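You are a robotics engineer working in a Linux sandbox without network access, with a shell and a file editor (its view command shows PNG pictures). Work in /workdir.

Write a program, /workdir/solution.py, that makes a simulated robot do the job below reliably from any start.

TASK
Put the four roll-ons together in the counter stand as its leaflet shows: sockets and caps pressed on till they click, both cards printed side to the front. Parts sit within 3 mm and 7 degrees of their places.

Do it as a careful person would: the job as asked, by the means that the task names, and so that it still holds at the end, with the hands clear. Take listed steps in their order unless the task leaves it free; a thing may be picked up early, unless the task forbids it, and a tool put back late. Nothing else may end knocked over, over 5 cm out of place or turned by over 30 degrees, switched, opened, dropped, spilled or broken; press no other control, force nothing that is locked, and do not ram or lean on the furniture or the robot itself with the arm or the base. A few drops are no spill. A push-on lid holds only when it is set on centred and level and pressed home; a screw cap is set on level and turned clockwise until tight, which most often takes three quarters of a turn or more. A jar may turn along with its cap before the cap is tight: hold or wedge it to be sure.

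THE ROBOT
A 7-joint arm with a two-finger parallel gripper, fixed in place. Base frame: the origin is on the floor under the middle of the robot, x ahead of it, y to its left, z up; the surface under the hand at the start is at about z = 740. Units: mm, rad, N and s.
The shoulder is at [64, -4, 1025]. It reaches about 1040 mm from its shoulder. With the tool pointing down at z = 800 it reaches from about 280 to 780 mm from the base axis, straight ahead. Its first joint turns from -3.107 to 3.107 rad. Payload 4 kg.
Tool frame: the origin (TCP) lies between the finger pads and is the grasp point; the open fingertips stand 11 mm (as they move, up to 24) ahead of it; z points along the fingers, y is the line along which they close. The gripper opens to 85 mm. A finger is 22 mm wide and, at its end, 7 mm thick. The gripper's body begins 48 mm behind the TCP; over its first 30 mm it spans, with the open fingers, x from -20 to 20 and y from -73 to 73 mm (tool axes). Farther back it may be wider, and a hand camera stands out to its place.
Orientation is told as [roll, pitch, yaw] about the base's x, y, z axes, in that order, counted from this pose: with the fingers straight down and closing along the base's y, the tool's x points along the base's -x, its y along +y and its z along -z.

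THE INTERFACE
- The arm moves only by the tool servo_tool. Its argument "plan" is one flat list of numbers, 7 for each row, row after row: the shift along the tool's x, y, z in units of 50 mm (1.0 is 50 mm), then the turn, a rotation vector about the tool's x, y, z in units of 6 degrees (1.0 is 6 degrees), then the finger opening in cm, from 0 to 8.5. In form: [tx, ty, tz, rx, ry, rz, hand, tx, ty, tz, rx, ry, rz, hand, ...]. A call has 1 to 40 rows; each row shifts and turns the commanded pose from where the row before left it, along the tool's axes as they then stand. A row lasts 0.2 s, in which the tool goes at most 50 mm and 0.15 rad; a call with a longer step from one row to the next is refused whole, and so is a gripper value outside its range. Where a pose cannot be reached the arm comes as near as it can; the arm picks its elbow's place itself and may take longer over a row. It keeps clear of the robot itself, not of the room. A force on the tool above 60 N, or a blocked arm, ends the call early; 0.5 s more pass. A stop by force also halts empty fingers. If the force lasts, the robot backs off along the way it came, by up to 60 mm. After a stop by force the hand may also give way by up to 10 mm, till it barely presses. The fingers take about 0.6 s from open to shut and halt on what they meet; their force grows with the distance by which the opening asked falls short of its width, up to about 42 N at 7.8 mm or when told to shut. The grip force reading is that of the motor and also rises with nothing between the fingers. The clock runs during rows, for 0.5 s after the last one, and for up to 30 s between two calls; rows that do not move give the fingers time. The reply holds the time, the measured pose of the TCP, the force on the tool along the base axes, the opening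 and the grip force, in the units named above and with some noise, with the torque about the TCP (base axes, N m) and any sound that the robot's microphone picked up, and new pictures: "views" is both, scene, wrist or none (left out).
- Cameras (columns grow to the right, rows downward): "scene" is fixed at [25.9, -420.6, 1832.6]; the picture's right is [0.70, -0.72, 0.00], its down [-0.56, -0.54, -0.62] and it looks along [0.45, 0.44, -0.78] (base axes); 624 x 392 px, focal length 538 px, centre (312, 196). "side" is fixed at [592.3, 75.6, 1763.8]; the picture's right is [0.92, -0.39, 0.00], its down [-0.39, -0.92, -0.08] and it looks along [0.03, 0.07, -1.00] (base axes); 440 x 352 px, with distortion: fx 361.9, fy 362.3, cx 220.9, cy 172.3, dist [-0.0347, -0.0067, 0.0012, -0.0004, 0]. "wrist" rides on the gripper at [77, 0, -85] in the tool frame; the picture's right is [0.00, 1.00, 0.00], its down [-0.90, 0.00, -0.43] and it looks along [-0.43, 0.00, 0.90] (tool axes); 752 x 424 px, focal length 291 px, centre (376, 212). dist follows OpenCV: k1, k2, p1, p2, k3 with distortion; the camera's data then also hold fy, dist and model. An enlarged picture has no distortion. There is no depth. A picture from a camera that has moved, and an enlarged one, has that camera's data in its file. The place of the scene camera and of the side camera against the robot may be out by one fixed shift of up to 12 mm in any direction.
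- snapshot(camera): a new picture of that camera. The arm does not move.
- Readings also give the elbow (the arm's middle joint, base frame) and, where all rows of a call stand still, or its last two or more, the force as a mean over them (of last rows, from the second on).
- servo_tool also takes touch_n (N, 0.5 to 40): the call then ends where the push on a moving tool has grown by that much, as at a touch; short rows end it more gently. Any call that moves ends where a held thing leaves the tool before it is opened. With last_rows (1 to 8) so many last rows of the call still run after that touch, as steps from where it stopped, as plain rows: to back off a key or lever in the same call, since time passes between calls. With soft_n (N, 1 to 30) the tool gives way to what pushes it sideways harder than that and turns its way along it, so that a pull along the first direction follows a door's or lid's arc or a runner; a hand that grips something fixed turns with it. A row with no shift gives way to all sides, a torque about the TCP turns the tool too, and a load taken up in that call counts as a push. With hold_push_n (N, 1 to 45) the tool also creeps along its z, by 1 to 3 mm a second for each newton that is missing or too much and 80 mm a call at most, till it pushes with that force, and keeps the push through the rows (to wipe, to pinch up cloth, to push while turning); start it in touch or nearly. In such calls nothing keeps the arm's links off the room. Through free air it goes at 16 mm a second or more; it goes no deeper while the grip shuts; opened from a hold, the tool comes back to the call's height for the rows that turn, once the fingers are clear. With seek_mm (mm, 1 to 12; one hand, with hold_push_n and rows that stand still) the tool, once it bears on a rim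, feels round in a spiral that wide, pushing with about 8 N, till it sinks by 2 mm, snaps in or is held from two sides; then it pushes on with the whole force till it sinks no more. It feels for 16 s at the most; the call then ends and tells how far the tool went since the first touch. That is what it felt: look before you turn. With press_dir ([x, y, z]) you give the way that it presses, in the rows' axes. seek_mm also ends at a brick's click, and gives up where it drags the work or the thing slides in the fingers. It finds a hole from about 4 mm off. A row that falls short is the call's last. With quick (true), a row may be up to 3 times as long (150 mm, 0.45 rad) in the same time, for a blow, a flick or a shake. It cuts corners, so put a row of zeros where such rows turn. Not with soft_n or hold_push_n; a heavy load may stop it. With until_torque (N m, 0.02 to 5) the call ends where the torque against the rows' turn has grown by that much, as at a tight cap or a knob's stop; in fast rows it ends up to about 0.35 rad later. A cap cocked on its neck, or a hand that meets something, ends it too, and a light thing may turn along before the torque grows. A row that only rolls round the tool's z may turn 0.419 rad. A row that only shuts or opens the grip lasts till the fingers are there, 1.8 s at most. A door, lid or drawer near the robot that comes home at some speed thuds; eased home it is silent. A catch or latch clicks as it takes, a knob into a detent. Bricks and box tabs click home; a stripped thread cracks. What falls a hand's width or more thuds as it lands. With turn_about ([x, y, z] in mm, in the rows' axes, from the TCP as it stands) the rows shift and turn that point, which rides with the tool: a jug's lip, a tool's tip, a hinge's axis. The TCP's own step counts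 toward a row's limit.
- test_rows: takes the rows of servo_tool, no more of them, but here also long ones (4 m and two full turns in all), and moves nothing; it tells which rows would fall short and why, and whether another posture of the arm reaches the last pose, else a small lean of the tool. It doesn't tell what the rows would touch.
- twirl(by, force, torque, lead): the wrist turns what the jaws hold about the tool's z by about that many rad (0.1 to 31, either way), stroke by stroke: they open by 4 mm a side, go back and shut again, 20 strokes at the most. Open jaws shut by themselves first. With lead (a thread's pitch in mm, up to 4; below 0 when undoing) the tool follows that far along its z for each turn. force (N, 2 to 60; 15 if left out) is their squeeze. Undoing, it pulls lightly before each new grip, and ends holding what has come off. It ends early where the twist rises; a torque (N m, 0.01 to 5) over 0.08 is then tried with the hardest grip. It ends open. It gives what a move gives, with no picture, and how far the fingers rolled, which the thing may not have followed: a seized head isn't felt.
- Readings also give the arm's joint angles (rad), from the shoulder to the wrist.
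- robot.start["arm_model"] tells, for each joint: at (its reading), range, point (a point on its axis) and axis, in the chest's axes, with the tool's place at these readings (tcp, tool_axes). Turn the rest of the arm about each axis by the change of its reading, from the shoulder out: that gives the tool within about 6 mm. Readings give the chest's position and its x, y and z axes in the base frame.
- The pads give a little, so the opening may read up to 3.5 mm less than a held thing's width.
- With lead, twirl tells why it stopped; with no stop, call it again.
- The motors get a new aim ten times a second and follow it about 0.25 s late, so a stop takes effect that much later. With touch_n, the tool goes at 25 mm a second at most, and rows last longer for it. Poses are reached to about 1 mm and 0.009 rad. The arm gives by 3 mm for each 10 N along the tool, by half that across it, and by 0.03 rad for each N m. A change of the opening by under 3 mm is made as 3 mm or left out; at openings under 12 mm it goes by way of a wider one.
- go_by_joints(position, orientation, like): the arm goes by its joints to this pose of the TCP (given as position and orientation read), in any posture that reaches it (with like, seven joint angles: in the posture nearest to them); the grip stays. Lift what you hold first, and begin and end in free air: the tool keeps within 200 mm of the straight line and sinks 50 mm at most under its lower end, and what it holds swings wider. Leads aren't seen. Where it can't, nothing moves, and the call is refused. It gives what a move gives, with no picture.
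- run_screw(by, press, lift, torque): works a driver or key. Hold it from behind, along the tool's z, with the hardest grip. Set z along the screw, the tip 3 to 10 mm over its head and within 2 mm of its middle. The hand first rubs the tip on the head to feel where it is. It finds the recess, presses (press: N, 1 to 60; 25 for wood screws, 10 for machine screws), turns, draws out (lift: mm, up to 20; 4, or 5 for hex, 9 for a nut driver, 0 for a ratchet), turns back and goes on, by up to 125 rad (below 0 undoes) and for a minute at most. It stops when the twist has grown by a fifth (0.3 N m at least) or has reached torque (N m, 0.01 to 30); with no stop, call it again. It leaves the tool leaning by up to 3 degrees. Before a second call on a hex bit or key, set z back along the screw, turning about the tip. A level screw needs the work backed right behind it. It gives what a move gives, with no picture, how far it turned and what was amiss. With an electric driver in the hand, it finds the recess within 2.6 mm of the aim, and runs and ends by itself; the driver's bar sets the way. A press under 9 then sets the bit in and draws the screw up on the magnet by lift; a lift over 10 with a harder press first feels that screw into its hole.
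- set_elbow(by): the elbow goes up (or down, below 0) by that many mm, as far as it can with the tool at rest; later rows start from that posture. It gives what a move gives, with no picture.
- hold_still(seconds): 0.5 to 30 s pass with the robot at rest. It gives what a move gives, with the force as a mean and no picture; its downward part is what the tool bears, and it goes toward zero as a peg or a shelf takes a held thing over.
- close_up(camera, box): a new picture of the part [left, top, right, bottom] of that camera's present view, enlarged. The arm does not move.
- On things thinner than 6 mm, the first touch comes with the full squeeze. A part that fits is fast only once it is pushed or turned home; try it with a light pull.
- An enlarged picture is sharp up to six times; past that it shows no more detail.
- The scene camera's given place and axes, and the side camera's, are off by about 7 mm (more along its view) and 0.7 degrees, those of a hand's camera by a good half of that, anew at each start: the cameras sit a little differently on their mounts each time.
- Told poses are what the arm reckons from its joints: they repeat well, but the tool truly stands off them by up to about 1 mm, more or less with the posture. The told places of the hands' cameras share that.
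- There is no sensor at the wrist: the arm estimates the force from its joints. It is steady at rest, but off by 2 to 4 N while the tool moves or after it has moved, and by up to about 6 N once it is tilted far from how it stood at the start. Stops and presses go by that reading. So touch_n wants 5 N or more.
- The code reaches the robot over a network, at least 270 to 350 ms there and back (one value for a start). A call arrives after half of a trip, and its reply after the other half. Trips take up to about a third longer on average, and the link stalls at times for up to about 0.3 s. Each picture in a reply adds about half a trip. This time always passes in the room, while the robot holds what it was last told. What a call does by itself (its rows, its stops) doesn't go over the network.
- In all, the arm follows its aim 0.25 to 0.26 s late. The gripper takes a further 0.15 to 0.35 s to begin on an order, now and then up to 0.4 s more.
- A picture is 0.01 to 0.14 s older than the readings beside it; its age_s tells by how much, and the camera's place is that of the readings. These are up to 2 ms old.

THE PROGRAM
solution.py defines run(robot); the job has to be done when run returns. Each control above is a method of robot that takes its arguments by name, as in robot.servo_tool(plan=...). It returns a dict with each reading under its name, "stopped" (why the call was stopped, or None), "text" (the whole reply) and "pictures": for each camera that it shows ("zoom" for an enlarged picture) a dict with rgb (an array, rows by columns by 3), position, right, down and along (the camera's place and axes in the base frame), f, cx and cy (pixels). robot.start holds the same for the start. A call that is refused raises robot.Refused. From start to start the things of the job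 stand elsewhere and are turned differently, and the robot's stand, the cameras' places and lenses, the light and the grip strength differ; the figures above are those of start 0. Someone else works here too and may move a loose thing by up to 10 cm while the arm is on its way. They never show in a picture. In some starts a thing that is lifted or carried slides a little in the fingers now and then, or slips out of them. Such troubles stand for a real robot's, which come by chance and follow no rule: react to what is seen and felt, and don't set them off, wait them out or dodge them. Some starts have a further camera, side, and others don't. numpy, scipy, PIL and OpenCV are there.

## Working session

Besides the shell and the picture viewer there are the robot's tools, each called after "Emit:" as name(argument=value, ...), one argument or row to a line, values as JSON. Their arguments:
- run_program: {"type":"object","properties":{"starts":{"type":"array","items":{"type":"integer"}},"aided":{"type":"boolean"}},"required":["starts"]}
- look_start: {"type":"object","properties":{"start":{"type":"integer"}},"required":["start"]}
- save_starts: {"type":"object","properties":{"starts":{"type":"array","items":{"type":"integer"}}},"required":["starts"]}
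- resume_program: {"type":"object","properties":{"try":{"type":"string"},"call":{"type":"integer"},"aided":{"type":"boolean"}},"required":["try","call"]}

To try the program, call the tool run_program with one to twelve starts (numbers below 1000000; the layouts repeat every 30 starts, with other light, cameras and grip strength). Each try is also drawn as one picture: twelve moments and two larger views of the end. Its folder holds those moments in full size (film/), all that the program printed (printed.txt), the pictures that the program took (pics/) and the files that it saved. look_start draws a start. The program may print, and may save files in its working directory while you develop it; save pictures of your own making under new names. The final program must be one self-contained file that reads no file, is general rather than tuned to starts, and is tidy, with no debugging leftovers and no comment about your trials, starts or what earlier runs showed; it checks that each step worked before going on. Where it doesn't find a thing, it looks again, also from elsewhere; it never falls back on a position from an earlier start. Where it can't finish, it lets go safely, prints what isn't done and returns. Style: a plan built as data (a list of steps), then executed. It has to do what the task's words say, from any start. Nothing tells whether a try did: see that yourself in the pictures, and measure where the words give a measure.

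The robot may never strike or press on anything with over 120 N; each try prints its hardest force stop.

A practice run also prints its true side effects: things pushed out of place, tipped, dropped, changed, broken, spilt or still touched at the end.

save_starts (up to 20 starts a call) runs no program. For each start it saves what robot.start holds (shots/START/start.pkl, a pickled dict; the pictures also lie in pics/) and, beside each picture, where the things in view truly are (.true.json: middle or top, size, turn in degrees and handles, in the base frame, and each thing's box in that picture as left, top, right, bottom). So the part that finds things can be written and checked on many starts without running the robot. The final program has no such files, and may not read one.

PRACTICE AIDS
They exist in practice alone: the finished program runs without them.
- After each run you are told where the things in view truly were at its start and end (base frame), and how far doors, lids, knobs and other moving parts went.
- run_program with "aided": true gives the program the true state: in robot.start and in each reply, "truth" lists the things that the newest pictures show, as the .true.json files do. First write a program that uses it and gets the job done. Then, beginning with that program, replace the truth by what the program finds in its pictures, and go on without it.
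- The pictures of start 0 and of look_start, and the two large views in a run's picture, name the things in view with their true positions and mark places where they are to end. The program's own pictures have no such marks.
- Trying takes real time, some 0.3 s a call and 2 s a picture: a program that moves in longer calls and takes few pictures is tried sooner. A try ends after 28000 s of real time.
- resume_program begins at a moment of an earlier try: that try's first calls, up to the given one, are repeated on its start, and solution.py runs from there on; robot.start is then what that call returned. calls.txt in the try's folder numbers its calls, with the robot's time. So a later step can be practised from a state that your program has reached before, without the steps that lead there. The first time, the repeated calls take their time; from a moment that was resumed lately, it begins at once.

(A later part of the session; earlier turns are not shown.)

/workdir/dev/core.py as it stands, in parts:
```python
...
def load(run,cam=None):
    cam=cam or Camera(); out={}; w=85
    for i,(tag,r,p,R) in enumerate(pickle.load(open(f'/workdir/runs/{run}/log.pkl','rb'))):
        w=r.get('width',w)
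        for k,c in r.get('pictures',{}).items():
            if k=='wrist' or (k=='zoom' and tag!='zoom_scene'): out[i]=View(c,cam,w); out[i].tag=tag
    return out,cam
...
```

Emit:
run_program(
  starts=[16,17,19,20],
)

```text
start 16: the program ran to its end; ended at 530 s after 205 calls; force stops 0; side effects: none; picture: runs/023_start16/film.png
truly, at the start (base frame, mm): wooden counter stand middle [657.0, 105.0, 756.0], turned -86.0 degrees; green well plate middle [507.0, 106.0, 748.0], turned -94.0 degrees; green header card middle [677.0, 493.0, 810.0], turned 6.0 degrees; yellow ticket middle [544.0, 478.0, 768.0], turned 6.0 degrees; brown roll-on bottle middle [586.0, 375.0, 772.0], turned 46.0 degrees; white roller ball middle [380.0, -153.0, 752.0], turned 24.0 degrees; brown roll-on bottle middle [781.0, 226.0, 772.0], turned 97.0 degrees; white roller ball middle [504.0, -195.0, 752.0], turned -89.0 degrees; brown roll-on bottle middle [425.0, 282.0, 772.0], turned 176.0 degrees; white roller ball middle [756.0, 30.0, 752.0], turned -100.0 degrees; brown roll-on bottle middle [709.0, 411.0, 772.0], turned -57.0 degrees; white roller ball middle [875.0, -189.0, 752.0], turned 162.0 degrees; white ball socket middle [543.0, 277.0, 750.0], turned -79.0 degrees; orange cap middle [567.0, -139.0, 760.0], turned 175.0 degrees; white ball socket middle [630.0, 281.0, 750.0], turned -88.0 degrees; orange cap middle [633.0, -165.0, 760.0], turned -87.0 degrees
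truly, at the end (base frame, mm): wooden counter stand middle [657.0, 105.0, 756.0], turned -86.0 degrees; green well plate middle [634.0, 106.0, 776.0], turned -86.0 degrees; green header card middle [677.0, 493.0, 810.0], turned 6.0 degrees; yellow ticket middle [544.0, 478.0, 768.0], turned 6.0 degrees; brown roll-on bottle middle [586.0, 375.0, 772.0], turned 46.0 degrees; white roller ball middle [380.0, -153.0, 752.0], turned 24.0 degrees; brown roll-on bottle middle [781.0, 226.0, 772.0], turned 97.0 degrees; white roller ball middle [504.0, -195.0, 752.0], turned -89.0 degrees; brown roll-on bottle middle [425.0, 282.0, 772.0], turned 176.0 degrees; white roller ball middle [756.0, 30.0, 752.0], turned -100.0 degrees; brown roll-on bottle middle [709.0, 411.0, 772.0], turned -57.0 degrees; white roller ball middle [875.0, -189.0, 752.0], turned 162.0 degrees; white ball socket middle [543.0, 277.0, 750.0], turned -79.0 degrees; orange cap middle [567.0, -139.0, 760.0], turned 175.0 degrees; white ball socket middle [630.0, 281.0, 750.0], turned -88.0 degrees; orange cap middle [633.0, -165.0, 760.0], turned -87.0 degrees
plate: injected slip
plate: no such part can be reached
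plate: no such part can be reached
plate: no such part can be reached
plate: no such part can be reached
Not done: plate, bottle 2, bottle 3, bottle 1, bottle 4, socket 2, socket 3, socket 1, socket 4, ball 2, ball 3, ball 1, ball 4, cap 2, cap 3, cap 1, cap 4, header card, ticket

start 17: the program ran to its end; ended at 949 s after 353 calls; force stops 0; side effects: none; picture: runs/023_start17/film.png
truly, at the start (base frame, mm): wooden counter stand middle [601.0, 151.0, 756.0], turned -88.0 degrees; green well plate middle [409.0, 418.0, 748.0], turned 0.0 degrees; green header card middle [650.0, 510.0, 810.0], turned -2.0 degrees; yellow ticket middle [516.0, 511.0, 768.0], turned -2.0 degrees; brown roll-on bottle middle [410.0, 202.0, 772.0], turned 22.0 degrees; white roller ball middle [508.0, 152.0, 752.0], turned -108.0 degrees; brown roll-on bottle middle [355.0, 513.0, 772.0], turned 100.0 degrees; white roller ball middle [711.0, 183.0, 752.0], turned -23.0 degrees; brown roll-on bottle middle [694.0, 410.0, 772.0], turned 90.0 degrees; white roller ball middle [700.0, -151.0, 752.0], turned 3.0 degrees; brown roll-on bottle middle [721.0, 84.0, 772.0], turned 147.0 degrees; white roller ball middle [893.0, -117.0, 752.0], turned 119.0 degrees; white ball socket middle [448.0, 271.0, 750.0], turned -135.0 degrees; orange cap middle [429.0, -3.0, 760.0], turned -76.0 degrees; white ball socket middle [460.0, 348.0, 750.0], turned -104.0 degrees; orange cap middle [485.0, -117.0, 760.0], turned -69.0 degrees
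truly, at the end (base frame, mm): wooden counter stand middle [601.0, 151.0, 756.0], turned -88.0 degrees; green well plate middle [601.0, 151.0, 764.0], turned -88.0 degrees; green header card middle [650.0, 510.0, 810.0], turned -2.0 degrees; yellow ticket middle [516.0, 511.0, 768.0], turned -2.0 degrees; brown roll-on bottle middle [601.0, 179.0, 788.0], turned 25.0 degrees; white roller ball middle [508.0, 152.0, 752.0], turned -108.0 degrees; brown roll-on bottle middle [602.0, 123.0, 788.0], turned 42.0 degrees; white roller ball middle [711.0, 183.0, 752.0], turned -23.0 degrees; brown roll-on bottle middle [700.0, 111.0, 759.0], turned 92.0 degrees; white roller ball middle [700.0, -151.0, 752.0], turned 3.0 degrees; brown roll-on bottle middle [598.0, 232.0, 788.0], turned 158.0 degrees; white roller ball middle [893.0, -117.0, 752.0], turned 119.0 degrees; white ball socket middle [448.0, 271.0, 750.0], turned -135.0 degrees; orange cap middle [429.0, -3.0, 760.0], turned -76.0 degrees; white ball socket middle [460.0, 348.0, 750.0], turned -104.0 degrees; orange cap middle [485.0, -117.0, 760.0], turned -69.0 degrees
bottle 3: injected slip
bottle 3: no such part can be reached
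bottle 1: the bottle is not where it was
bottle 4: no such part can be reached
bottle 4: no such part can be reached
bottle 4: no such part can be reached
bottle 4: no such part can be reached
bottle 4: no such part can be reached
Not done: bottle 4, socket 2, socket 3, socket 1, socket 4, ball 2, ball 3, ball 1, ball 4, cap 2, cap 3, cap 1, cap 4, header card, ticket

start 19: the program ran to its end; ended at 1005 s after 432 calls; force stops 8, the hardest at 66 N; side effects: roll bottle is still touched; roll socket is still touched; picture: runs/023_start19/film.png
truly, at the start (base frame, mm): wooden counter stand middle [615.0, -30.0, 756.0], turned -90.0 degrees; green well plate middle [418.0, -23.0, 748.0], turned -24.0 degrees; green header card middle [673.0, 319.0, 810.0], turned -10.0 degrees; yellow ticket middle [540.0, 340.0, 768.0], turned -10.0 degrees; brown roll-on bottle middle [379.0, 266.0, 772.0], turned 44.0 degrees; white roller ball middle [489.0, -138.0, 752.0], turned 142.0 degrees; brown roll-on bottle middle [493.0, 232.0, 772.0], turned -3.0 degrees; white roller ball middle [506.0, -396.0, 752.0], turned -43.0 degrees; brown roll-on bottle middle [607.0, 241.0, 772.0], turned 95.0 degrees; white roller ball middle [657.0, -187.0, 752.0], turned 55.0 degrees; brown roll-on bottle middle [714.0, 30.0, 772.0], turned 82.0 degrees; white roller ball middle [353.0, -133.0, 752.0], turned -130.0 degrees; white ball socket middle [493.0, 160.0, 750.0], turned -91.0 degrees; orange cap middle [391.0, -272.0, 760.0], turned -119.0 degrees; white ball socket middle [430.0, 135.0, 750.0], turned 30.0 degrees; orange cap middle [539.0, -334.0, 760.0], turned -68.0 degrees
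truly, at the end (base frame, mm): wooden counter stand middle [615.0, -30.0, 756.0], turned -90.0 degrees; green well plate middle [616.0, -29.0, 764.0], turned -90.0 degrees; green header card middle [673.0, 319.0, 810.0], turned -10.0 degrees; yellow ticket middle [540.0, 340.0, 768.0], turned -10.0 degrees; brown roll-on bottle middle [615.0, -57.0, 788.0], turned 42.0 degrees; white roller ball middle [489.0, -138.0, 752.0], turned 142.0 degrees; brown roll-on bottle middle [616.0, -3.0, 788.0], turned -3.0 degrees; white roller ball middle [506.0, -396.0, 752.0], turned -43.0 degrees; brown roll-on bottle middle [407.0, 227.0, 772.0], turned 95.0 degrees; white roller ball middle [657.0, -187.0, 752.0], turned 55.0 degrees; brown roll-on bottle middle [615.0, 51.0, 788.0], turned -65.0 degrees; white roller ball middle [353.0, -133.0, 752.0], turned -130.0 degrees; white ball socket middle [493.0, 160.0, 750.0], turned -91.0 degrees; orange cap middle [391.0, -272.0, 760.0], turned -119.0 degrees; white ball socket middle [616.0, -3.0, 822.0], turned 93.0 degrees; orange cap middle [539.0, -334.0, 760.0], turned -68.0 degrees
plate: the plate is not where it was
plate: injected slip
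bottle 4: injected slip
socket 1: injected slip
socket 1: the socket does not click
socket 1: the hand did not get where it was sent (stopped in row 3: the force on the tool passed its limit at 63 N (the readings are from after the stop); the commanded pose is now the measured one)
socket 1: the hand did not get where it was sent (stopped in row 3: the force on the tool passed its limit at 66 N (the readings are from after the stop); the commanded pose is now the measured one)
socket 1: the hand did not get where it was sent (stopped in row 3: the force on the tool passed its limit at 65 N (the readings are from after the stop); the commanded pose is now the measured one)
withdrawing: the hand did not get where it was sent (stopped in row 3: the force on the tool passed its limit at 64 N (the readings are from after the stop); the commanded pose is now the measured one)
withdrawing: the hand did not get where it was sent (stopped in row 3: the force on the tool passed its limit at 61 N (the readings are from after the stop); the commanded pose is now the measured one)
withdrawing: the hand did not get where it was sent (stopped in row 3: the force on the tool passed its limit at 63 N (the readings are from after the stop); the commanded pose is now the measured one)
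withdrawing: the hand did not get where it was sent (stopped in row 8: the force on the tool passed its limit at 60 N (the readings are from after the stop); the commanded pose is now the measured one)
withdrawing: the hand did not get where it was sent (stopped in row 2: the force on the tool passed its limit at 60 N (the readings are from after the stop); the commanded pose is now the measured one)
Not done: socket 1, socket 4, ball 2, ball 3, ball 1, ball 4, cap 2, cap 3, cap 1, cap 4, header card, ticket

start 20: the program ran to its end; ended at 532 s after 208 calls; force stops 0; side effects: none; picture: runs/023_start20/film.png
truly, at the start (base frame, mm): wooden counter stand middle [610.0, 47.0, 756.0], turned -96.0 degrees; green well plate middle [492.0, 31.0, 748.0], turned -90.0 degrees; green header card middle [653.0, 379.0, 810.0], turned -3.0 degrees; yellow ticket middle [519.0, 383.0, 768.0], turned -3.0 degrees; brown roll-on bottle middle [408.0, 213.0, 772.0], turned -13.0 degrees; white roller ball middle [389.0, -9.0, 752.0], turned -171.0 degrees; brown roll-on bottle middle [538.0, 312.0, 772.0], turned 20.0 degrees; white roller ball middle [399.0, -133.0, 752.0], turned 151.0 degrees; brown roll-on bottle middle [627.0, 268.0, 772.0], turned 42.0 degrees; white roller ball middle [893.0, -268.0, 752.0], turned 15.0 degrees; brown roll-on bottle middle [723.0, 156.0, 772.0], turned 66.0 degrees; white roller ball middle [717.0, 49.0, 752.0], turned 21.0 degrees; white ball socket middle [513.0, 226.0, 750.0], turned -98.0 degrees; orange cap middle [477.0, -276.0, 760.0], turned 155.0 degrees; white ball socket middle [568.0, 223.0, 750.0], turned -94.0 degrees; orange cap middle [563.0, -271.0, 760.0], turned -58.0 degrees
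truly, at the end (base frame, mm): wooden counter stand middle [610.0, 47.0, 756.0], turned -96.0 degrees; green well plate middle [594.0, 45.0, 776.0], turned -94.0 degrees; green header card middle [653.0, 379.0, 810.0], turned -3.0 degrees; yellow ticket middle [519.0, 383.0, 768.0], turned -3.0 degrees; brown roll-on bottle middle [408.0, 213.0, 772.0], turned -13.0 degrees; white roller ball middle [389.0, -9.0, 752.0], turned -171.0 degrees; brown roll-on bottle middle [538.0, 312.0, 772.0], turned 20.0 degrees; white roller ball middle [399.0, -133.0, 752.0], turned 151.0 degrees; brown roll-on bottle middle [627.0, 268.0, 772.0], turned 42.0 degrees; white roller ball middle [893.0, -268.0, 752.0], turned 15.0 degrees; brown roll-on bottle middle [723.0, 156.0, 772.0], turned 66.0 degrees; white roller ball middle [717.0, 49.0, 752.0], turned 21.0 degrees; white ball socket middle [513.0, 226.0, 750.0], turned -98.0 degrees; orange cap middle [477.0, -276.0, 760.0], turned 155.0 degrees; white ball socket middle [568.0, 223.0, 750.0], turned -94.0 degrees; orange cap middle [563.0, -271.0, 760.0], turned -58.0 degrees
plate: injected slip
plate: no such part can be reached
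plate: no such part can be reached
plate: no such part can be reached
plate: no such part can be reached
Not done: plate, bottle 2, bottle 3, bottle 1, bottle 4, socket 2, socket 3, socket 1, socket 4, ball 2, ball 3, ball 1, ball 4, cap 2, cap 3, cap 1, cap 4, header card, ticket
```

```bash
cd /workdir; for s in 16 ; do echo == $s; cat runs/023_start$s/notes.txt | cut -c1-170 | sed -n 5,60p; done;  echo; grep -n "" runs/023_start17/notes.txt | cut -c1-170 | sed -n '20,140p'
```

```text
== 16
  38 calibrate 0.46 4927
  38 calibrate 0.94 4914
  38 stock 19 [ 537.9 1039.9  806.4] [('ba', 379, -153), ('ba', 502, -194), ('ba', 755, 30), ('ba', 873, -190), ('bo', 423, 283), ('bo', 585, 375), ('bo', 707, 411), ('bo
  38 ==== plate 0
  38 SLIPS {np.str_('ball 2'), np.str_('plate'), np.str_('socket 3'), np.str_('bottle 3'), np.str_('cap 4')}
  38 choose 6.7 [505.4 106.  740.3] [-183.5   -0.     0. ] 16 0
  39 travel 0.0 5 [505.4 106.  800.2] [-183.5   -0.     0. ]
  42 found 0.96 784 [-0.2 -0.9  0. ]
  46 grip 0.8 340 [ 0.7 -0.   0.2] [ 0.  -0.1 -0. ]
  46 travel 0.0 5 [654.4 105.4 816.4] [-175.8    0.     0. ]
  48 SLIPPED plate [654.1 105.8 816. ] 10 11
  48 TROUBLE injected slip
  48 ==== plate 1
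  50 travel 0.0 5 [ 550.   40. 1060.] [-180.    20.6   -0. ]
  78 follow 0.68 3015 [ 0.1 -0.3]
  78    spare socket [ 714.5 -383.7  752.3] 3.7
  78    spare ball [ 712.5 -384.5  752.3] 2.4
  78 stock 18 [ 538.4 1039.8  764.3] [('ba', 379, -153), ('ba', 502, -194), ('ba', 755, 30), ('ba', 873, -189), ('bo', 423, 283), ('bo', 584, 375), ('bo', 707, 411), ('bo
  79 travel 0.0 5 [639.6 -49.8 888.5] [-170.    20.3    3.6]
  81 travel 0.0 5 [587.3 245.6 888.5] [-170.    20.3    3.6]
  83 travel 0.0 5 [666.9 107.4 911.2] [-170.    -0.7   -0.1]
  85 seated 0.02 1266 [-0.1  0.   0.2] [ 0.   0.  -0.1]
  85    stray plate 0.67 [632.  108.  780.3]
  85    stray plate 0.47 [636.   44.  780.3]
  85    stray plate 0.44 [628.  172.  780.3]
  85    stray plate 0.31 [672.  516.  764.3]
  85    stray plate 0.26 [640.  -20.  780.3]
  86 travel 0.0 5 [618.2 -47.3 904.5] [-169.3   20.3    3.8]
  88 travel 0.0 5 [562.6 247.5 904.5] [-169.3   20.3    3.8]
  90 travel 0.0 5 [643.8 110.2 927.2] [-169.3   -0.7   -0.1]
  92        0.93 1266 3.8 [633.4 106.3 775.4] [-0.07, -0.0, 1.0]
  92        0.93 1266 3.8 [633.4 106.3 775.4] [-0.07, -0.0, 1.0]
  92        0.93 1266 3.8 [633.4 106.3 775.4] [-0.07, -0.0, 1.0]
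  92 TROUBLE no such part can be reached
  92 ==== plate 2
  93 travel 0.0 5 [ 550.   40. 1060.] [-180.    20.6   -0. ]
 122 follow 0.69 2809 [-0.3  0.2]
 122 stock 19 [ 538.8 1040.4  846.4] [('ba', 379, -153), ('ba', 502, -194), ('ba', 755, 30), ('ba', 873, -189), ('bo', 423, 283), ('bo', 584, 375), ('bo', 707, 411), ('bo
 123 travel 0.0 5 [639.8 -49.5 888.5] [-169.9   20.3    3.6]
 125 travel 0.0 5 [587.3 245.9 888.5] [-169.9   20.3    3.6]
 127 travel 0.0 5 [667.1 107.7 911.2] [-169.9   -0.7   -0.1]
 129 seated 0.0 555 [-0.9  0.7  0. ] [0.  0.  0.1]
 129 TROUBLE no such part can be reached
 129 ==== plate 3
 130 travel 0.0 5 [ 550.   40. 1060.] [-180.    20.6   -0. ]
 159 follow 0.69 3096 [ 0.1 -0.1]
 159 stock 19 [ 537.7 1039.1  818. ] [('ba', 379, -153), ('ba', 502, -194), ('ba', 755, 30), ('ba', 873, -189), ('bo', 423, 283), ('bo', 584, 375), ('bo', 707, 411), ('bo
 160 travel 0.0 5 [639.7 -49.6 888.5] [-169.9   20.3    3.6]
 162 travel 0.0 5 [587.3 245.8 888.5] [-169.9   20.3    3.6]
 164 travel 0.0 5 [667.  107.6 911.2] [-169.9   -0.7   -0.1]
 166 seated 0.01 556 [-2.3  0.7  0.1] [0.  0.  0.1]
 166 TROUBLE no such part can be reached
 166 ==== plate 4
 167 travel 0.0 5 [ 550.   40. 1060.] [-180.    20.6   -0. ]
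 196 follow 0.68 3023 [-0.1  0.1]
 196    spare socket [ 714.3 -384.6  752.3] 3.4

20:  56 choose 2.7 [409.1 201.7 740.4] [-15.   0.  -0.] 37 0
21:  57 travel 0.0 5 [409.1 201.7 839.4] [-15.   0.  -0.]
22:  61 found 0.89 376 [ 0.  -0.1  0. ]
23:  65 grip 0.88 198 [-0.4  0.3  0.1] [ 0.  0. -0.]
24:  65 travel 0.0 5 [599.7 178.4 837.7] [-12.8  -0.    0. ]
25:  67 stand 0.97 217 [-0.4 -0.2]
26:  68 grip 0.94 198 [-0.4  0.3  0.1] [ 0.1  0.  -0. ]
27:  70 gap -0.2 [0.6 0.6]
28:  73 seated 0.94 188 [0.2 0.7 0.1] [ 0.  0. -0.]
29:  73 ==== bottle 3 0
30:  73 choose 4.0 [693.  409.8 740.4] [-300.     5.     8.7] 37 0
31:  74 travel 0.0 5 [692.9 409.5 841. ] [-300.     5.     8.7]
32:  79 found 0.92 394 [-0.   0.1  0. ]
33:  83 grip 0.81 262 [-0.2 -0.3  0.4] [-0.  -0.1 -0. ]
34:  83 travel 0.9 5 [602.1 124.4 839.5] [-298.     4.7    8.8]
35:  85 SLIPPED bottle [644.7  81.6 841.5] 18 23
36:  85 TROUBLE injected slip
37:  85 ==== bottle 3 1
38:  87 travel 0.0 5 [ 550.   40. 1060.] [-180.    20.6   -0. ]
39: 115 follow 0.92 2872 [ 0.4 -0.2]
40: 115 stock 16 [588.2 991.4 770.8] [('ba', 507, 152), ('ba', 699, -151), ('ba', 710, 183), ('ba', 892, -117), ('bo', 354, 513), ('bo', 720, 84), ('ca', 428, -3), ('ca',
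41: 115    stray bottle 0.76 [700.  116.  764.4]
42: 115    stray bottle 0.66 [712.   32.  772.4]
43: 115    stray bottle 0.38 [544.  -24.  752.4]
44: 115    stray bottle 0.38 [776.  -32.  752.4]
45: 115    stray bottle 0.38 [772.  288.  764.4]
46: 116 travel 0.0 5 [631.6 256.  888.6] [-169.7   20.3    3.7]
47: 118 travel 0.0 5 [671.7  34.7 888.6] [-169.7   20.3    3.7]
48: 120 travel 0.0 5 [508.1 -71.2 980.7] [-169.7   45.6    8.3]
49: 123        0.86 584 2.7 [699.5 111.  758.5] [1.0, 0.04, -0.0]
50: 123        0.86 584 2.7 [699.5 111.  758.5] [1.0, 0.04, -0.0]
51: 123        0.7 612 2.0 [701.  111.1 758.6] [-1.0, -0.04, 0.0]
52: 123 TROUBLE no such part can be reached
53: 123 ==== bottle 3 2
54: 124 travel 0.9 4 [ 550.   40. 1060.] [-180.    20.6   -0. ]
55: 156 follow 0.92 2622 [-0.2  0. ]
56: 156 stock 17 [588.  991.4 841.5] [('ba', 507, 152), ('ba', 699, -151), ('ba', 710, 183), ('ba', 892, -117), ('bo', 354, 513), ('bo', 668, 110), ('bo', 720, 84), ('ca'
57: 156 choose 4.3 [354.4 513.  740.4] [-240.    -5.     8.7] 37 0
58: 157 travel 0.0 5 [354.6 512.7 841. ] [-240.    -5.     8.7]
59: 161 found 0.93 392 [ 0.3 -0.4  0. ]
60: 165 grip 0.79 260 [-0.2  0.4  0.1] [-0.2 -0.4  0. ]
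61: 165 travel 0.9 5 [602.  124.3 839.1] [-298.1    4.7    8.5]
62: 168 stand 0.95 173 [0.7 0.1]
63: 169 grip 0.82 259 [-0.2  0.3  0.1] [-0.2 -0.4  0. ]
64: 171 gap 0.2 [-0.  -0.9]
65: 174 seated 0.91 196 [-0.3 -1.4 -0.3] [ 0.  0. -0.]
66: 174 ==== bottle 1 0
67: 174 choose 7.2 [720.2  83.8 740.4] [-330.     8.7    5. ] 30 0
68: 175 travel 1.4 5 [718.4  82.8 851.1] [-330.     8.7    5. ]
69: 179 found 0.08 382 [-0.5  0.5  0. ]
70: 179 TROUBLE the bottle is not where it was
71: 179 ==== bottle 1 1
72: 180 travel 0.0 5 [ 550.   40. 1060.] [-180.    20.6   -0. ]
73: 208 follow 0.9 2866 [-0.3 -0. ]
74: 208 stock 15 [588.  991.6 771.5] [('ba', 507, 152), ('ba', 699, -151), ('ba', 710, 183), ('ba', 892, -117), ('bo', 668, 110), ('ca', 428, -3), ('ca', 485, -117), ('ca
75: 208    stray bottle 0.7 [712.   32.  772.4]
76: 208    stray bottle 0.4 [776.  -32.  752.4]
77: 208    stray bottle 0.39 [772.  284.  764.4]
78: 208    stray bottle 0.34 [544.  -24.  752.4]
79: 208    stray bottle 0.34 [596.  -24.  752.4]
80: 209 travel 0.0 5 [ 677.1 -119.9  896.6] [-177.2   20.6    1. ]
81: 211 travel 0.0 5 [662.4 179.7 896.6] [-177.2   20.6    1. ]
82: 213 travel 0.0 5 [570.4  25.1 990.5] [-177.2   31.4    1.5]
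83: 215        0.91 578 3.0 [712.   31.  772.2] [-0.0, -0.0, 1.0]
84: 215        0.16 577 -0.7 [688.9   0.8 790.2] [-0.29, 0.41, -0.87]
85: 215        0.16 573 -0.7 [694.5   1.5 788.7] [-0.06, 0.43, -0.9]
86: 215 choose 6.0 [712.   31.  740.4] [-300.    0.    0.] 30 0
87: 216 travel 0.0 5 [712.   31.  849.6] [-300.    0.    0.]
88: 220 found 0.9 360 [ 0.3 -0.5  0. ]
89: 224 grip 0.92 184 [-0.5  0.8 -0.2] [ 0.5  0.  -0. ]
90: 224 travel 0.9 5 [597.9 231.6 869.5] [-297.9   -0.     0. ]
91: 226 stand 0.99 151 [-0.3  0.2]
92: 227 grip 0.93 184 [-0.5  0.8 -0.2] [ 0.5  0.1 -0. ]
93: 229 gap 0.3 [-0.3 -0.7]
94: 232 seated 0.85 180 [-0.5 -0.7  0.2] [0. 0. 0.]
95: 232 ==== bottle 4 0
96: 232 TROUBLE no such part can be reached
97: 232 ==== bottle 4 1
98: 233 travel 0.0 5 [ 550.   40. 1060.] [-180.    20.6   -0. ]
99: 261 follow 0.92 2868 [ 0.1 -0.3]
100: 261 stock 15 [588.1 990.9 771.8] [('ba', 507, 152), ('ba', 699, -151), ('ba', 710, 183), ('ba', 892, -117), ('bo', 668, 110), ('ca', 428, -3), ('ca', 485, -117), ('c
101: 261 TROUBLE no such part can be reached
102: 261 ==== bottle 4 2
103: 262 travel 0.0 3 [ 550.   40. 1060.] [-180.    20.6   -0. ]
104: 291 follow 0.91 2622 [-0.1  0. ]
105: 291 stock 15 [587.9 991.2 842.1] [('ba', 507, 152), ('ba', 699, -151), ('ba', 710, 183), ('ba', 892, -117), ('bo', 668, 110), ('ca', 428, -3), ('ca', 485, -117), ('c
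106: 291 TROUBLE no such part can be reached
107: 291 ==== bottle 4 3
108: 292 travel 0.0 3 [ 550.   40. 1060.] [-180.    20.6   -0. ]
109: 321 follow 0.94 2875 [ 0.2 -0. ]
110: 321 stock 15 [587.9 992.  816.9] [('ba', 507, 152), ('ba', 699, -151), ('ba', 710, 183), ('ba', 892, -117), ('bo', 668, 110), ('ca', 428, -3), ('ca', 484, -117), ('c
111: 321 TROUBLE no such part can be reached
112: 321 ==== bottle 4 4
113: 322 travel 0.0 3 [ 550.   40. 1060.] [-180.    20.6   -0. ]
114: 351 follow 0.92 2872 [0. 0.]
115: 351 stock 15 [588.  991.7 767.6] [('ba', 507, 152), ('ba', 699, -151), ('ba', 710, 183), ('ba', 892, -117), ('bo', 668, 110), ('ca', 428, -3), ('ca', 485, -117), ('c
116: 351 TROUBLE no such part can be reached
117: 351 ==== withdrawing 0
118: 352 travel 0.0 3 [ 550.   40. 1060.] [-180.    20.6   -0. ]
119: 353 end, real 824 cpu 299
```

```bash
cd /workdir; grep -n "" runs/023_start19/notes.txt | cut -c1-200 | sed -n '/bottle 4 0/,$p' | head -120
```

```text
90: 198 ==== bottle 4 0
91: 198 choose 4.6 [715.3  29.6 741.1] [-30.   13.   -7.5] 37 0
92: 199 travel 0.8 5 [714.8  29.9 842.2] [-30.   13.   -7.5]
93: 204 found 0.89 400 [-0.1  0.5  0. ]
94: 208 grip 0.76 251 [ 0.8 -0.5 -0.1] [ 0.  -0.3 -0. ]
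95: 208 travel 0.5 5 [616.7  49.2 840.7] [-60.3   7.2 -12.6]
96: 210 SLIPPED bottle [616.9  50.1 841. ] 11 11
97: 210 TROUBLE injected slip
98: 210 ==== bottle 4 1
99: 212 travel 0.0 5 [ 550.   40. 1060.] [-180.    20.6   -0. ]
100: 215    !! 530.1 [550.3, 40.1, 1060.1] 85.3 {'heard': 'thud'}
101: 241 follow 0.91 3188 [-0.6  0.2]
102: 241 stock 14 [389.2 994.2 771.8] [('ba', 354, -134), ('ba', 490, -139), ('ba', 507, -397), ('ba', 658, -188), ('ca', 393, -272), ('ca', 540, -334), ('ca', 608, -299), ('ca', 773, -287), ('he', 67
103: 242 travel 0.0 5 [ 587.8 -103.   913.3] [-174.8   20.5    1.9]
104: 244 travel 0.0 5 [560.8 195.8 913.3] [-174.8   20.5    1.9]
105: 246 travel 0.0 5 [628.4  51.3 936. ] [-174.8   -0.7   -0.1]
106: 248 seated 0.05 549 [-0.7 -0.2  0.2] [0. 0. 0.]
107: 248    stray bottle 0.64 [504.   72.  773.1]
108: 248    stray bottle 0.45 [ 768.  -192.   753.1]
109: 248    stray bottle 0.41 [772.  136.  765.1]
110: 248    stray bottle 0.35 [232.  -24.  773.1]
111: 248    stray bottle 0.34 [228.  184.  773.1]
112: 249 travel 0.0 5 [486.2 -82.8 897.3] [-170.8   20.4    3.3]
113: 251 travel 0.0 5 [438.2 213.3 897.3] [-170.8   20.4    3.3]
114: 253 travel 0.0 5 [515.9  73.9 920. ] [-170.8   -0.7   -0.1]
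115: 255        0.91 581 3.0 [502.7  71.1 771.7] [-0.0, 0.0, 1.0]
116: 255        0.4 580 0.5 [503.4  66.3 762.2] [-0.01, -0.03, 1.0]
117: 255        0.39 611 0.5 [502.9  68.1 767.4] [-0.01, 0.01, -1.0]
118: 255 choose 4.1 [502.8  71.1 741.1] [-225.     7.1   -7.1] 37 0
119: 256 travel 0.0 5 [502.6  71.3 841.7] [-225.     7.1   -7.1]
120: 260 found 0.8 304 [-0.   0.3  0. ]
121: 264 grip 0.84 178 [-0.7  0.4  0.2] [-0.1  0.1 -0. ]
122: 264 travel 0.0 5 [616.6  50.  840.3] [-240.3    4.8   -8.6]
123: 267 stand 0.94 172 [-0.1  0.2]
124: 268 grip 0.82 178 [-0.7  0.3  0.2] [0.1 0.1 0. ]
125: 270 gap -0.2 [-0.8 -0.3]
126: 273 seated 0.91 148 [-0.8 -0.7 -0.1] [0. 0. 0.]
127: 273 ==== socket 2 0
128: 273 choose 0.0 [580.1 148.1 741.1] [-225.   -0.    0.] 30.5 0
129: 274 travel 0.0 5 [580.1 148.1 803.8] [-225.   -0.    0.]
130: 277 found 0.9 358 [ 0.3 -0.1  0. ]
131: 281 grip 0.53 159 [-1.2 -0.3  0.3] [ 0.  -0.2 -0. ]
132: 281 travel 0.0 5 [617.9 -58.8 871.9] [-224.9    0.     0. ]
133: 283 stand 0.96 202 [ 0.7 -0.4]
134: 284 grip 0.56 159 [-1.1 -0.3  0.2] [ 0.2 -0.1 -0. ]
135: 286 gap 0.9 [-0.   0.8]
136: 287 press 28 ['snap'] -1.2
137: 291 seated 0.86 177 [ 0.4  0.3 -0.2] [ 0.  0. -0.]
138: 291 ==== socket 3 0
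139: 291 choose 0.0 [413.5 181.  741.1] [-240.   -0.    0.] 30.5 0
140: 292 travel 0.0 5 [413.5 181.  803.8] [-240.   -0.    0.]
141: 295 found 0.87 356 [0.5 0.3 0. ]
142: 299 grip 0.59 158 [-0.9 -0.   0.8] [ 0.  -0.3 -0. ]
143: 299 travel 0.0 5 [617.   -5.5 873.1] [-239.8   -0.     0. ]
144: 301 stand 0.96 196 [-0.4  0.4]
145: 302 grip 0.62 159 [-0.8 -0.   0.6] [ 0.1 -0.2 -0. ]
146: 304 gap 1.1 [-0.1 -0. ]
147: 305 press 28 ['snap'] -2.4
148: 309 seated 0.87 178 [ 0.3  0.  -0.3] [ 0.  0. -0.]
149: 309 ==== socket 1 0
150: 309 choose 0.0 [722.7 205.3 741.1] [-45.   0.  -0.] 30.5 0
151: 310 travel 0.0 5 [722.7 205.3 803.8] [-45.   0.  -0.]
152: 313 found 0.87 358 [-0.1  0.2  0. ]
153: 317 grip 0.65 159 [ 0.1 -0.4  0.4] [ 0.1 -0.5 -0. ]
154: 317 travel 0.5 5 [ 618.5 -113.2  872.6] [-45.2  -0.    0. ]
155: 319 SLIPPED socket [722.9 205.1 897.9] 4 25
156: 319 TROUBLE injected slip
157: 319 ==== socket 1 1
158: 321 travel 0.0 3 [ 550.   40. 1060.] [-180.    20.6   -0. ]
159: 349 follow 0.9 3145 [-0.3 -0.2]
160: 349 stock 11 [389.1 994.3 772. ] [('ba', 354, -134), ('ba', 490, -139), ('ba', 507, -398), ('ba', 658, -188), ('ca', 393, -273), ('ca', 540, -334), ('ca', 608, -299), ('ca', 773, -286), ('he', 67
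161: 349    stray socket 0.9 [748.  232.  753.1]
162: 349    stray socket 0.38 [772.  136.  765.1]
163: 349    stray socket 0.33 [ 768.  -192.   753.1]
164: 349    stray socket 0.28 [768.  104.  781.1]
165: 349    stray socket 0.27 [ 944.  -484.   781.1]
166: 350 travel 0.0 5 [707.9 218.5 877.3] [-161.4   19.5    6.6]
167: 352 travel 0.0 5 [659.7  43.9 871.6] [-161.4   28.8    9.7]
168: 354 travel 0.0 5 [473.3 297.7 969.5] [-161.4   35.8   12.1]
169: 356        0.63 428 1.5 [749.5 234.5 749.4] [0.1, 0.05, -0.99]
170: 356        0.61 426 1.4 [749.6 234.5 749.6] [0.06, 0.07, -1.0]
171: 356        0.6 414 1.3 [749.5 234.4 749.2] [-0.08, 0.03, -1.0]
172: 356 choose 62.6 [748.5 234.  759.4] [-4.7 35.4  0.4] 30.5 0
173: 357 travel 0.0 5 [737.1 231.6 818.2] [-4.7 35.4  0.4]
174: 360 found 0.62 274 [-0.8 -0.5  0.1]
175: 364 grip 0.59 125 [-2.5  0.1 -0.9] [ 0.6  5.8 -0.4]
176: 364 travel 0.0 5 [397.  229.9 798.2] [-15.5 -52.5  14.7]
177: 367 grip 0.62 120 [-1.6  0.6 -2.5] [ 0.7  6.1 -0.5]
178: 371 travel 0.0 5 [434.5  88.5 880.1] [-143.8   16.6   12.2]
179: 373 travel 0.0 5 [389.7 241.7 902.8] [-143.8   -0.6   -0.4]
180: 376 travel 0.0 5 [332.7 199.9 888.2] [-143.8    9.2    6.8]
181: 378        0.84 564 2.6 [408.7 224.2 749.3] [0.01, 0.0, 1.0]
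182: 378        0.84 564 2.6 [408.7 224.2 749.3] [0.01, 0.0, 1.0]
183: 378        0.84 564 2.6 [408.7 224.2 749.3] [0.01, 0.0, 1.0]
184: 378 choose 0.0 [408.6 224.2 741.1] [-225.   -0.    0.] 30.5 0
185: 379 travel 0.0 5 [408.6 224.2 803.8] [-225.   -0.    0.]
186: 383 found 0.86 358 [ 0.4 -0.1  0. ]
187: 387 grip 0.55 159 [-0.8  0.1  0.7] [-0.  -0.3  0. ]
188: 387 travel 0.5 5 [ 618.3 -112.8  871.8] [-224.6   -0.    -0. ]
189: 390 stand 0.95 197 [1.3 0.2]
190: 391 grip 0.58 159 [-0.7  0.2  0.6] [ 0.1 -0.2 -0. ]
191: 393 gap 7.0 [ 1.3 -0.1]
192: 395 grip 0.63 158 [-1.4  0.2  0.5] [ 0.1  1.9 -0. ]
193: 397 gap 1.0 [-0.4  1. ]
194: 398 press 28 [] -1.7
195: 399 press 34 [] -1.9
196: 400 press 40 [] -12.0
197: 400 TROUBLE the socket does not click
198: 400 ==== socket 1 2
199: 403 travel 0.1 5 [410.  223.2 801.6] [-224.7   -1.6    1.2]
200: 405    !! 954.6 [410.5, 224.5, 815.6] 30.9 {'stopped': 'stopped in row 3: the force on the tool passed its limit at 63 N (the readings are from after the stop); the commanded pose is now the meas
201: 405 TROUBLE the hand did not get where it was sent (stopped in row 3: the force on the tool passed its limit at 63 N (the readings are from after the stop); the commanded pose is now the measured
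202: 405 ==== socket 1 3
203: 407 travel 0.0 5 [410.  223.2 801.6] [-224.7   -1.6    1.2]
204: 409    !! 962.0 [410.2, 223.8, 815.8] 30.9 {'stopped': 'stopped in row 3: the force on the tool passed its limit at 66 N (the readings are from after the stop); the commanded pose is now the meas
205: 409 TROUBLE the hand did not get where it was sent (stopped in row 3: the force on the tool passed its limit at 66 N (the readings are from after the stop); the commanded pose is now the measured
206: 409 ==== socket 1 4
207: 411 travel 0.0 5 [410.  223.2 801.6] [-224.7   -1.6    1.2]
208: 413    !! 969.4 [410.7, 224.5, 815.7] 30.9 {'stopped': 'stopped in row 3: the force on the tool passed its limit at 65 N (the readings are from after the stop); the commanded pose is now the meas
209: 413 TROUBLE the hand did not get where it was sent (stopped in row 3: the force on the tool passed its limit at 65 N (the readings are from after the stop); the commanded pose is now the measured
```

View /workdir/runs/023_start19/film.png

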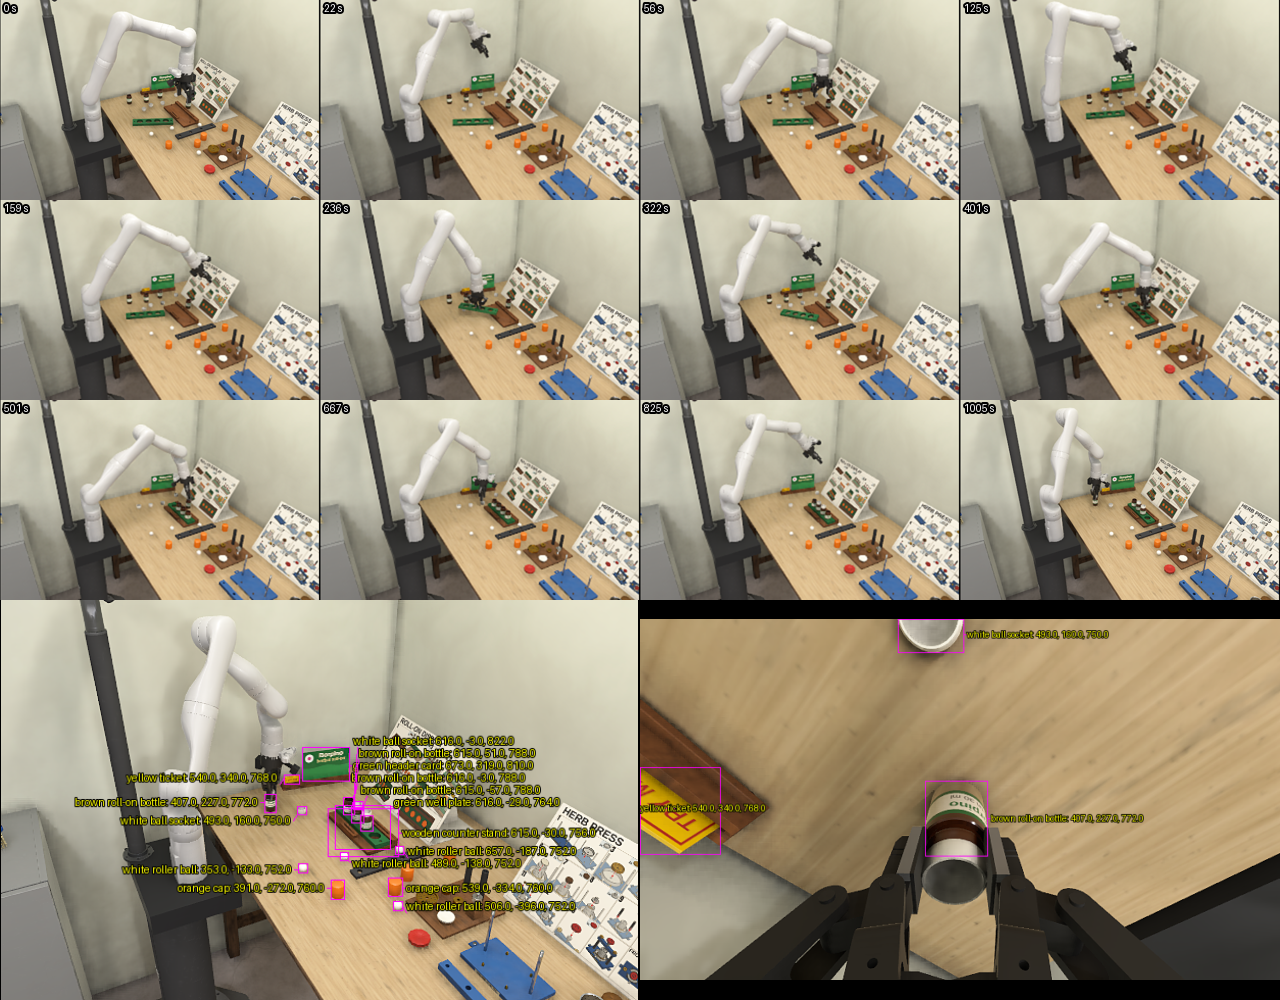

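```bash
cd /workdir; python3 - <<'E'
import pickle,glob
L=pickle.load(open('runs/023_start19/calls.pkl','rb'))
for i in list(range(284,290))+list(range(390,404)):
    n,kw,r=L[i]
    print(i+1,n,{k:(v if k!='plan' else len(v)//7) for k,v in kw.items()}, r['t'],r['position'],r['ft_force'],r['width'],r.get('heard'), (r.get('stopped') or '')[:60])
print(L[397][2]['text'])
E
grep -h "press" runs/0[12]*/notes.txt | awk '{print $2,$3,$4}' | sort | uniq -c
```

```text
285 servo_tool {'plan': 4} 683.0 [618.2, -59.2, 856.0] [1.0, 0.0, -0.1] 30.3 None 
286 servo_tool {'plan': 8, 'touch_n': 6} 685.2 [617.4, -58.7, 844.7] [0.0, 1.4, 0.6] 30.3 None stopped in row 7: the force on the tool changed by as much a
287 servo_tool {'plan': 4, 'hold_push_n': 28, 'press_dir': [1.2246467991473532e-16, -0.0, 1.0]} 686.8 [619.5, -59.5, 842.6] [-7.1, 1.9, 25.1] 30.3 snap 
288 servo_tool {'plan': 1} 688.7 [620.0, -60.1, 841.6] [0.1, 0.5, -0.1] 40.8 None 
289 servo_tool {'plan': 6} 690.8 [617.7, -59.0, 858.8] [0.5, 1.1, -1.7] 40.8 None 
290 servo_tool {'plan': 4} 692.5 [619.6, -59.5, 874.8] [0.8, 0.6, -1.5] 40.8 None 
      1 !! 103.7 [407.3,
      1 !! 105.7 [407.4,
      1 !! 108.2 [407.0,
      1 !! 111.0 [509.2,
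      1 !! 112.9 [509.4,
      1 !! 114.9 [509.4,
      1 !! 119.2 [399.1,
      1 !! 121.1 [362.9,
      1 !! 124.9 [362.4,
      1 !! 128.4 [363.0,
      1 !! 131.8 [586.0,
      1 !! 135.3 [586.7,
      1 !! 138.9 [586.7,
      1 !! 146.5 [586.7,
      1 !! 150.9 [705.7,
      1 !! 152.3 [708.1,
      1 !! 157.2 [707.7,
      1 !! 159.3 [707.8,
      1 !! 161.8 [707.8,
      1 !! 166.4 [602.3,
      1 !! 169.2 [602.1,
      1 !! 172.2 [602.0,
      1 !! 173.6 [602.0,
      1 !! 176.1 [601.9,
      1 !! 179.1 [601.8,
      1 !! 185.8 [702.1,
      1 !! 190.8 [701.8,
      1 !! 192.7 [701.8,
      1 !! 195.2 [701.7,
      1 !! 198.9 [603.3,
      1 !! 201.7 [603.9,
      1 !! 204.6 [603.9,
      1 !! 206.1 [604.0,
      1 !! 208.5 [604.3,
      1 !! 211.1 [604.2,
      1 !! 22.9 [402.2,
      1 !! 220.7 [583.7,
      1 !! 223.0 [715.9,
      1 !! 227.9 [715.2,
      1 !! 229.3 [715.0,
      1 !! 231.8 [714.8,
      1 !! 235.7 [598.4,
      1 !! 238.4 [598.4,
      1 !! 241.3 [598.5,
      1 !! 242.7 [598.6,
      1 !! 245.2 [598.3,
      1 !! 247.7 [598.9,
      1 !! 249.2 [598.8,
      1 !! 25.0 [418.0,
      1 !! 255.1 [400.4,
      1 !! 256.9 [363.0,
      1 !! 261.6 [362.6,
      1 !! 265.5 [362.7,
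      1 !! 268.8 [586.4,
      1 !! 272.3 [586.1,
      1 !! 275.9 [586.6,
      1 !! 28.9 [660.2,
      1 !! 283.9 [586.8,
      1 !! 285.0 [586.7,
      1 !! 288.3 [400.6,
      1 !! 290.1 [404.8,
      1 !! 293.4 [404.8,
      1 !! 296.8 [405.0,
      1 !! 300.4 [660.4,
      1 !! 303.9 [659.8,
      1 !! 306.9 [660.1,
      1 !! 308.0 [660.9,
      1 !! 32.4 [660.9,
      1 !! 39.5 [602.6,
      1 !! 45.4 [553.0,
      1 !! 51.6 [603.3,
      1 !! 64.1 [603.3,
      1 !! 70.8 [369.9,
      1 !! 74.7 [370.0,
      1 !! 76.7 [370.1,
      1 !! 78.7 [369.9,
      1 !! 83.3 [602.2,
      1 !! 86.1 [602.1,
      1 !! 88.7 [602.8,
      1 !! 90.1 [602.9,
      1 !! 92.2 [603.0,
      1 !! 95.4 [602.9,
      1 !! 98.8 [407.0,
     33 press 20 ['snap']
     51 press 28 ['snap']
      3 press 28 []
      3 press 34 []
      3 press 40 []Traceback (most recent call last):
  File "<stdin>", line 5, in <module>
KeyError: 't'
```

```bash
cd /workdir; python3 - <<'E'
import pickle,glob
L=pickle.load(open('runs/023_start19/calls.pkl','rb'))
for i in list(range(390,404)):
    n,kw,r=L[i]
    print(i+1,n,{k:(v if k!='plan' else len(v)//7) for k,v in kw.items() if k!='press_dir'}, r.get('t'),r.get('position'),r.get('ft_force'),r.get('width'),r.get('heard'), (r.get('stopped') or '')[:60])
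print(L[397][2]['text'])
E
grep -l "press 28 \[\]" runs/0[12]*/notes.txt; grep -B6 -A6 "press 28 \[\]" runs/01*/notes.txt runs/020*/notes.txt| cut -c1-200; ls runs/023_start19/pics | tail -8
```

```text
391 close_up {'camera': 'wrist', 'box': [243, 194, 498, 337]} None None None None None 
392 servo_tool {'plan': 4} 929.2 [618.8, -114.3, 856.7] [-0.1, 0.6, -1.5] 30.3 None 
393 servo_tool {'plan': 8, 'touch_n': 6} 931.1 [619.4, -114.2, 850.7] [-0.5, -0.3, -1.3] 30.3 None stopped in row 5: the force on the tool changed by as much a
394 servo_tool {'plan': 3} 932.5 [618.2, -114.0, 857.2] [-0.1, -0.9, -2.8] 30.3 None 
395 close_up {'camera': 'wrist', 'box': [243, 194, 498, 337]} None None None None None 
396 servo_tool {'plan': 3} 934.5 [618.1, -114.9, 856.7] [1.9, 0.4, -2.8] 30.3 None 
397 servo_tool {'plan': 8, 'touch_n': 6} 936.5 [618.6, -113.5, 844.6] [-0.3, 0.2, -0.3] 30.3 None stopped in row 6: the force on the tool changed by as much a
398 servo_tool {'plan': 4, 'hold_push_n': 28} 938.2 [620.2, -114.7, 841.9] [-7.4, 1.7, 25.7] 30.3 None 
399 servo_tool {'plan': 4, 'hold_push_n': 34} 939.8 [620.3, -114.8, 841.7] [-9.8, 2.0, 34.6] 30.3 None 
400 servo_tool {'plan': 4, 'hold_push_n': 40} 941.5 [621.1, -115.8, 831.6] [-9.2, 2.1, 38.8] 30.9 None 
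401 servo_tool {'plan': 1} 942.5 [621.0, -115.8, 831.5] [-9.2, 1.8, 38.6] 30.9 None 
402 servo_tool {'plan': 7} 944.7 [618.6, -114.0, 851.1] [0.1, 0.0, -2.1] 30.3 None 
403 servo_tool {'plan': 5} 946.6 [621.4, -116.4, 876.5] [-0.4, 1.7, -1.2] 30.3 None 
404 servo_tool {'plan': 28} 953.3 [411.2, 223.2, 815.7] [-5.8, -2.6, 29.8] 30.9 None 
t: 938.2
position: [620.2, -114.7, 841.9]
orientation: [0.003, -0.031, 2.365]
ft_force: [-7.4, 1.7, 25.7]
mean force: [-4.95, 1.64, 17.05]
moment: [-0.09, 0.03, 0.05]
width: 30.3
finger_force: 25.1
joint angles: [-0.014, 0.845, 0.386, 1.285, -0.333, 1.105, -0.337]
elbow: [376.0, -9.9, 1302.0]
joints allow a turn about the tool's z of: [3.142, -4.189]
chest position: [-0.7, 0.1, 1024.9]
chest axes: [[1.0, 0.0, 0.0007], [0.0, 1.0, -0.0001], [-0.0007, 0.0001, 1.0]]
runs/016_start5/notes.txt
runs/016_start6/notes.txt
runs/023_start19/notes.txt
runs/016_start5/notes.txt- 146 found 0.72 356 [-0.1 -0.5  0. ]
runs/016_start5/notes.txt- 150 grip 0.55 166 [ 0.2  0.  -0.2] [-0.1 -0.2  0. ]
runs/016_start5/notes.txt- 150 travel 0.0 5 [614.   -0.1 869.8] [-269.7   -0.    -0. ]
runs/016_start5/notes.txt- 152 stand 0.99 158 [0.5 0.1]
runs/016_start5/notes.txt- 153 grip 0.59 162 [ 0.2 -0.  -0.3] [-0.1  0.1  0. ]
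runs/016_start5/notes.txt- 155 gap 1.9 [ 0.2 -0.3]
runs/016_start5/notes.txt: 156 press 28 [] 0.1
runs/016_start5/notes.txt- 157 press 34 [] -0.8
runs/016_start5/notes.txt- 158 press 40 [] -10.2
runs/016_start5/notes.txt- 162 seated 0.68 176 [2.  0.2 1.8] [0. 0. 0.]
runs/016_start5/notes.txt- 162 ==== socket 1
runs/016_start5/notes.txt- 162 choose 4.7 [734.8 164.1 740.1] [-15.   14.5  -3.9]
runs/016_start5/notes.txt- 163 travel 6.8 5 [731.8 164.9 804.8] [-15.   14.5  -3.9]
--
runs/016_start6/notes.txt- 148 found 0.78 354 [-0.3  0.3  0. ]
runs/016_start6/notes.txt- 152 grip 0.53 157 [-0.7  0.  -1.9] [-0.2  0.9  0. ]
runs/016_start6/notes.txt- 152 travel 0.0 5 [650.2 195.1 869. ] [-230.1   -0.4    0.6]
runs/016_start6/notes.txt- 154 stand 0.98 191 [ 0.1 -0. ]
runs/016_start6/notes.txt- 155 grip 0.56 157 [ 0.1 -0.  -0.1] [-0.  0.  0.]
runs/016_start6/notes.txt- 157 gap 2.0 [-0.2  0.5]
runs/016_start6/notes.txt: 158 press 28 [] 1.1
runs/016_start6/notes.txt- 159 press 34 [] 1.1
runs/016_start6/notes.txt- 160 press 40 [] 1.0
runs/016_start6/notes.txt- 164 seated 0.77 177 [1.  0.6 1.8] [0. 0. 0.]
runs/016_start6/notes.txt- 164 ==== socket 1
runs/016_start6/notes.txt- 164 choose 0.0 [644.1 363.5 740.3] [-45.   0.  -0.]
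runs/016_start6/notes.txt- 165 travel 0.0 5 [644.1 363.5 803. ] [-45.   0.  -0.]
431_zoom.json
431_zoom.png
434_wrist.json
434_wrist.png
435_zoom.json
435_zoom.png
439_zoom.json
439_zoom.png
```

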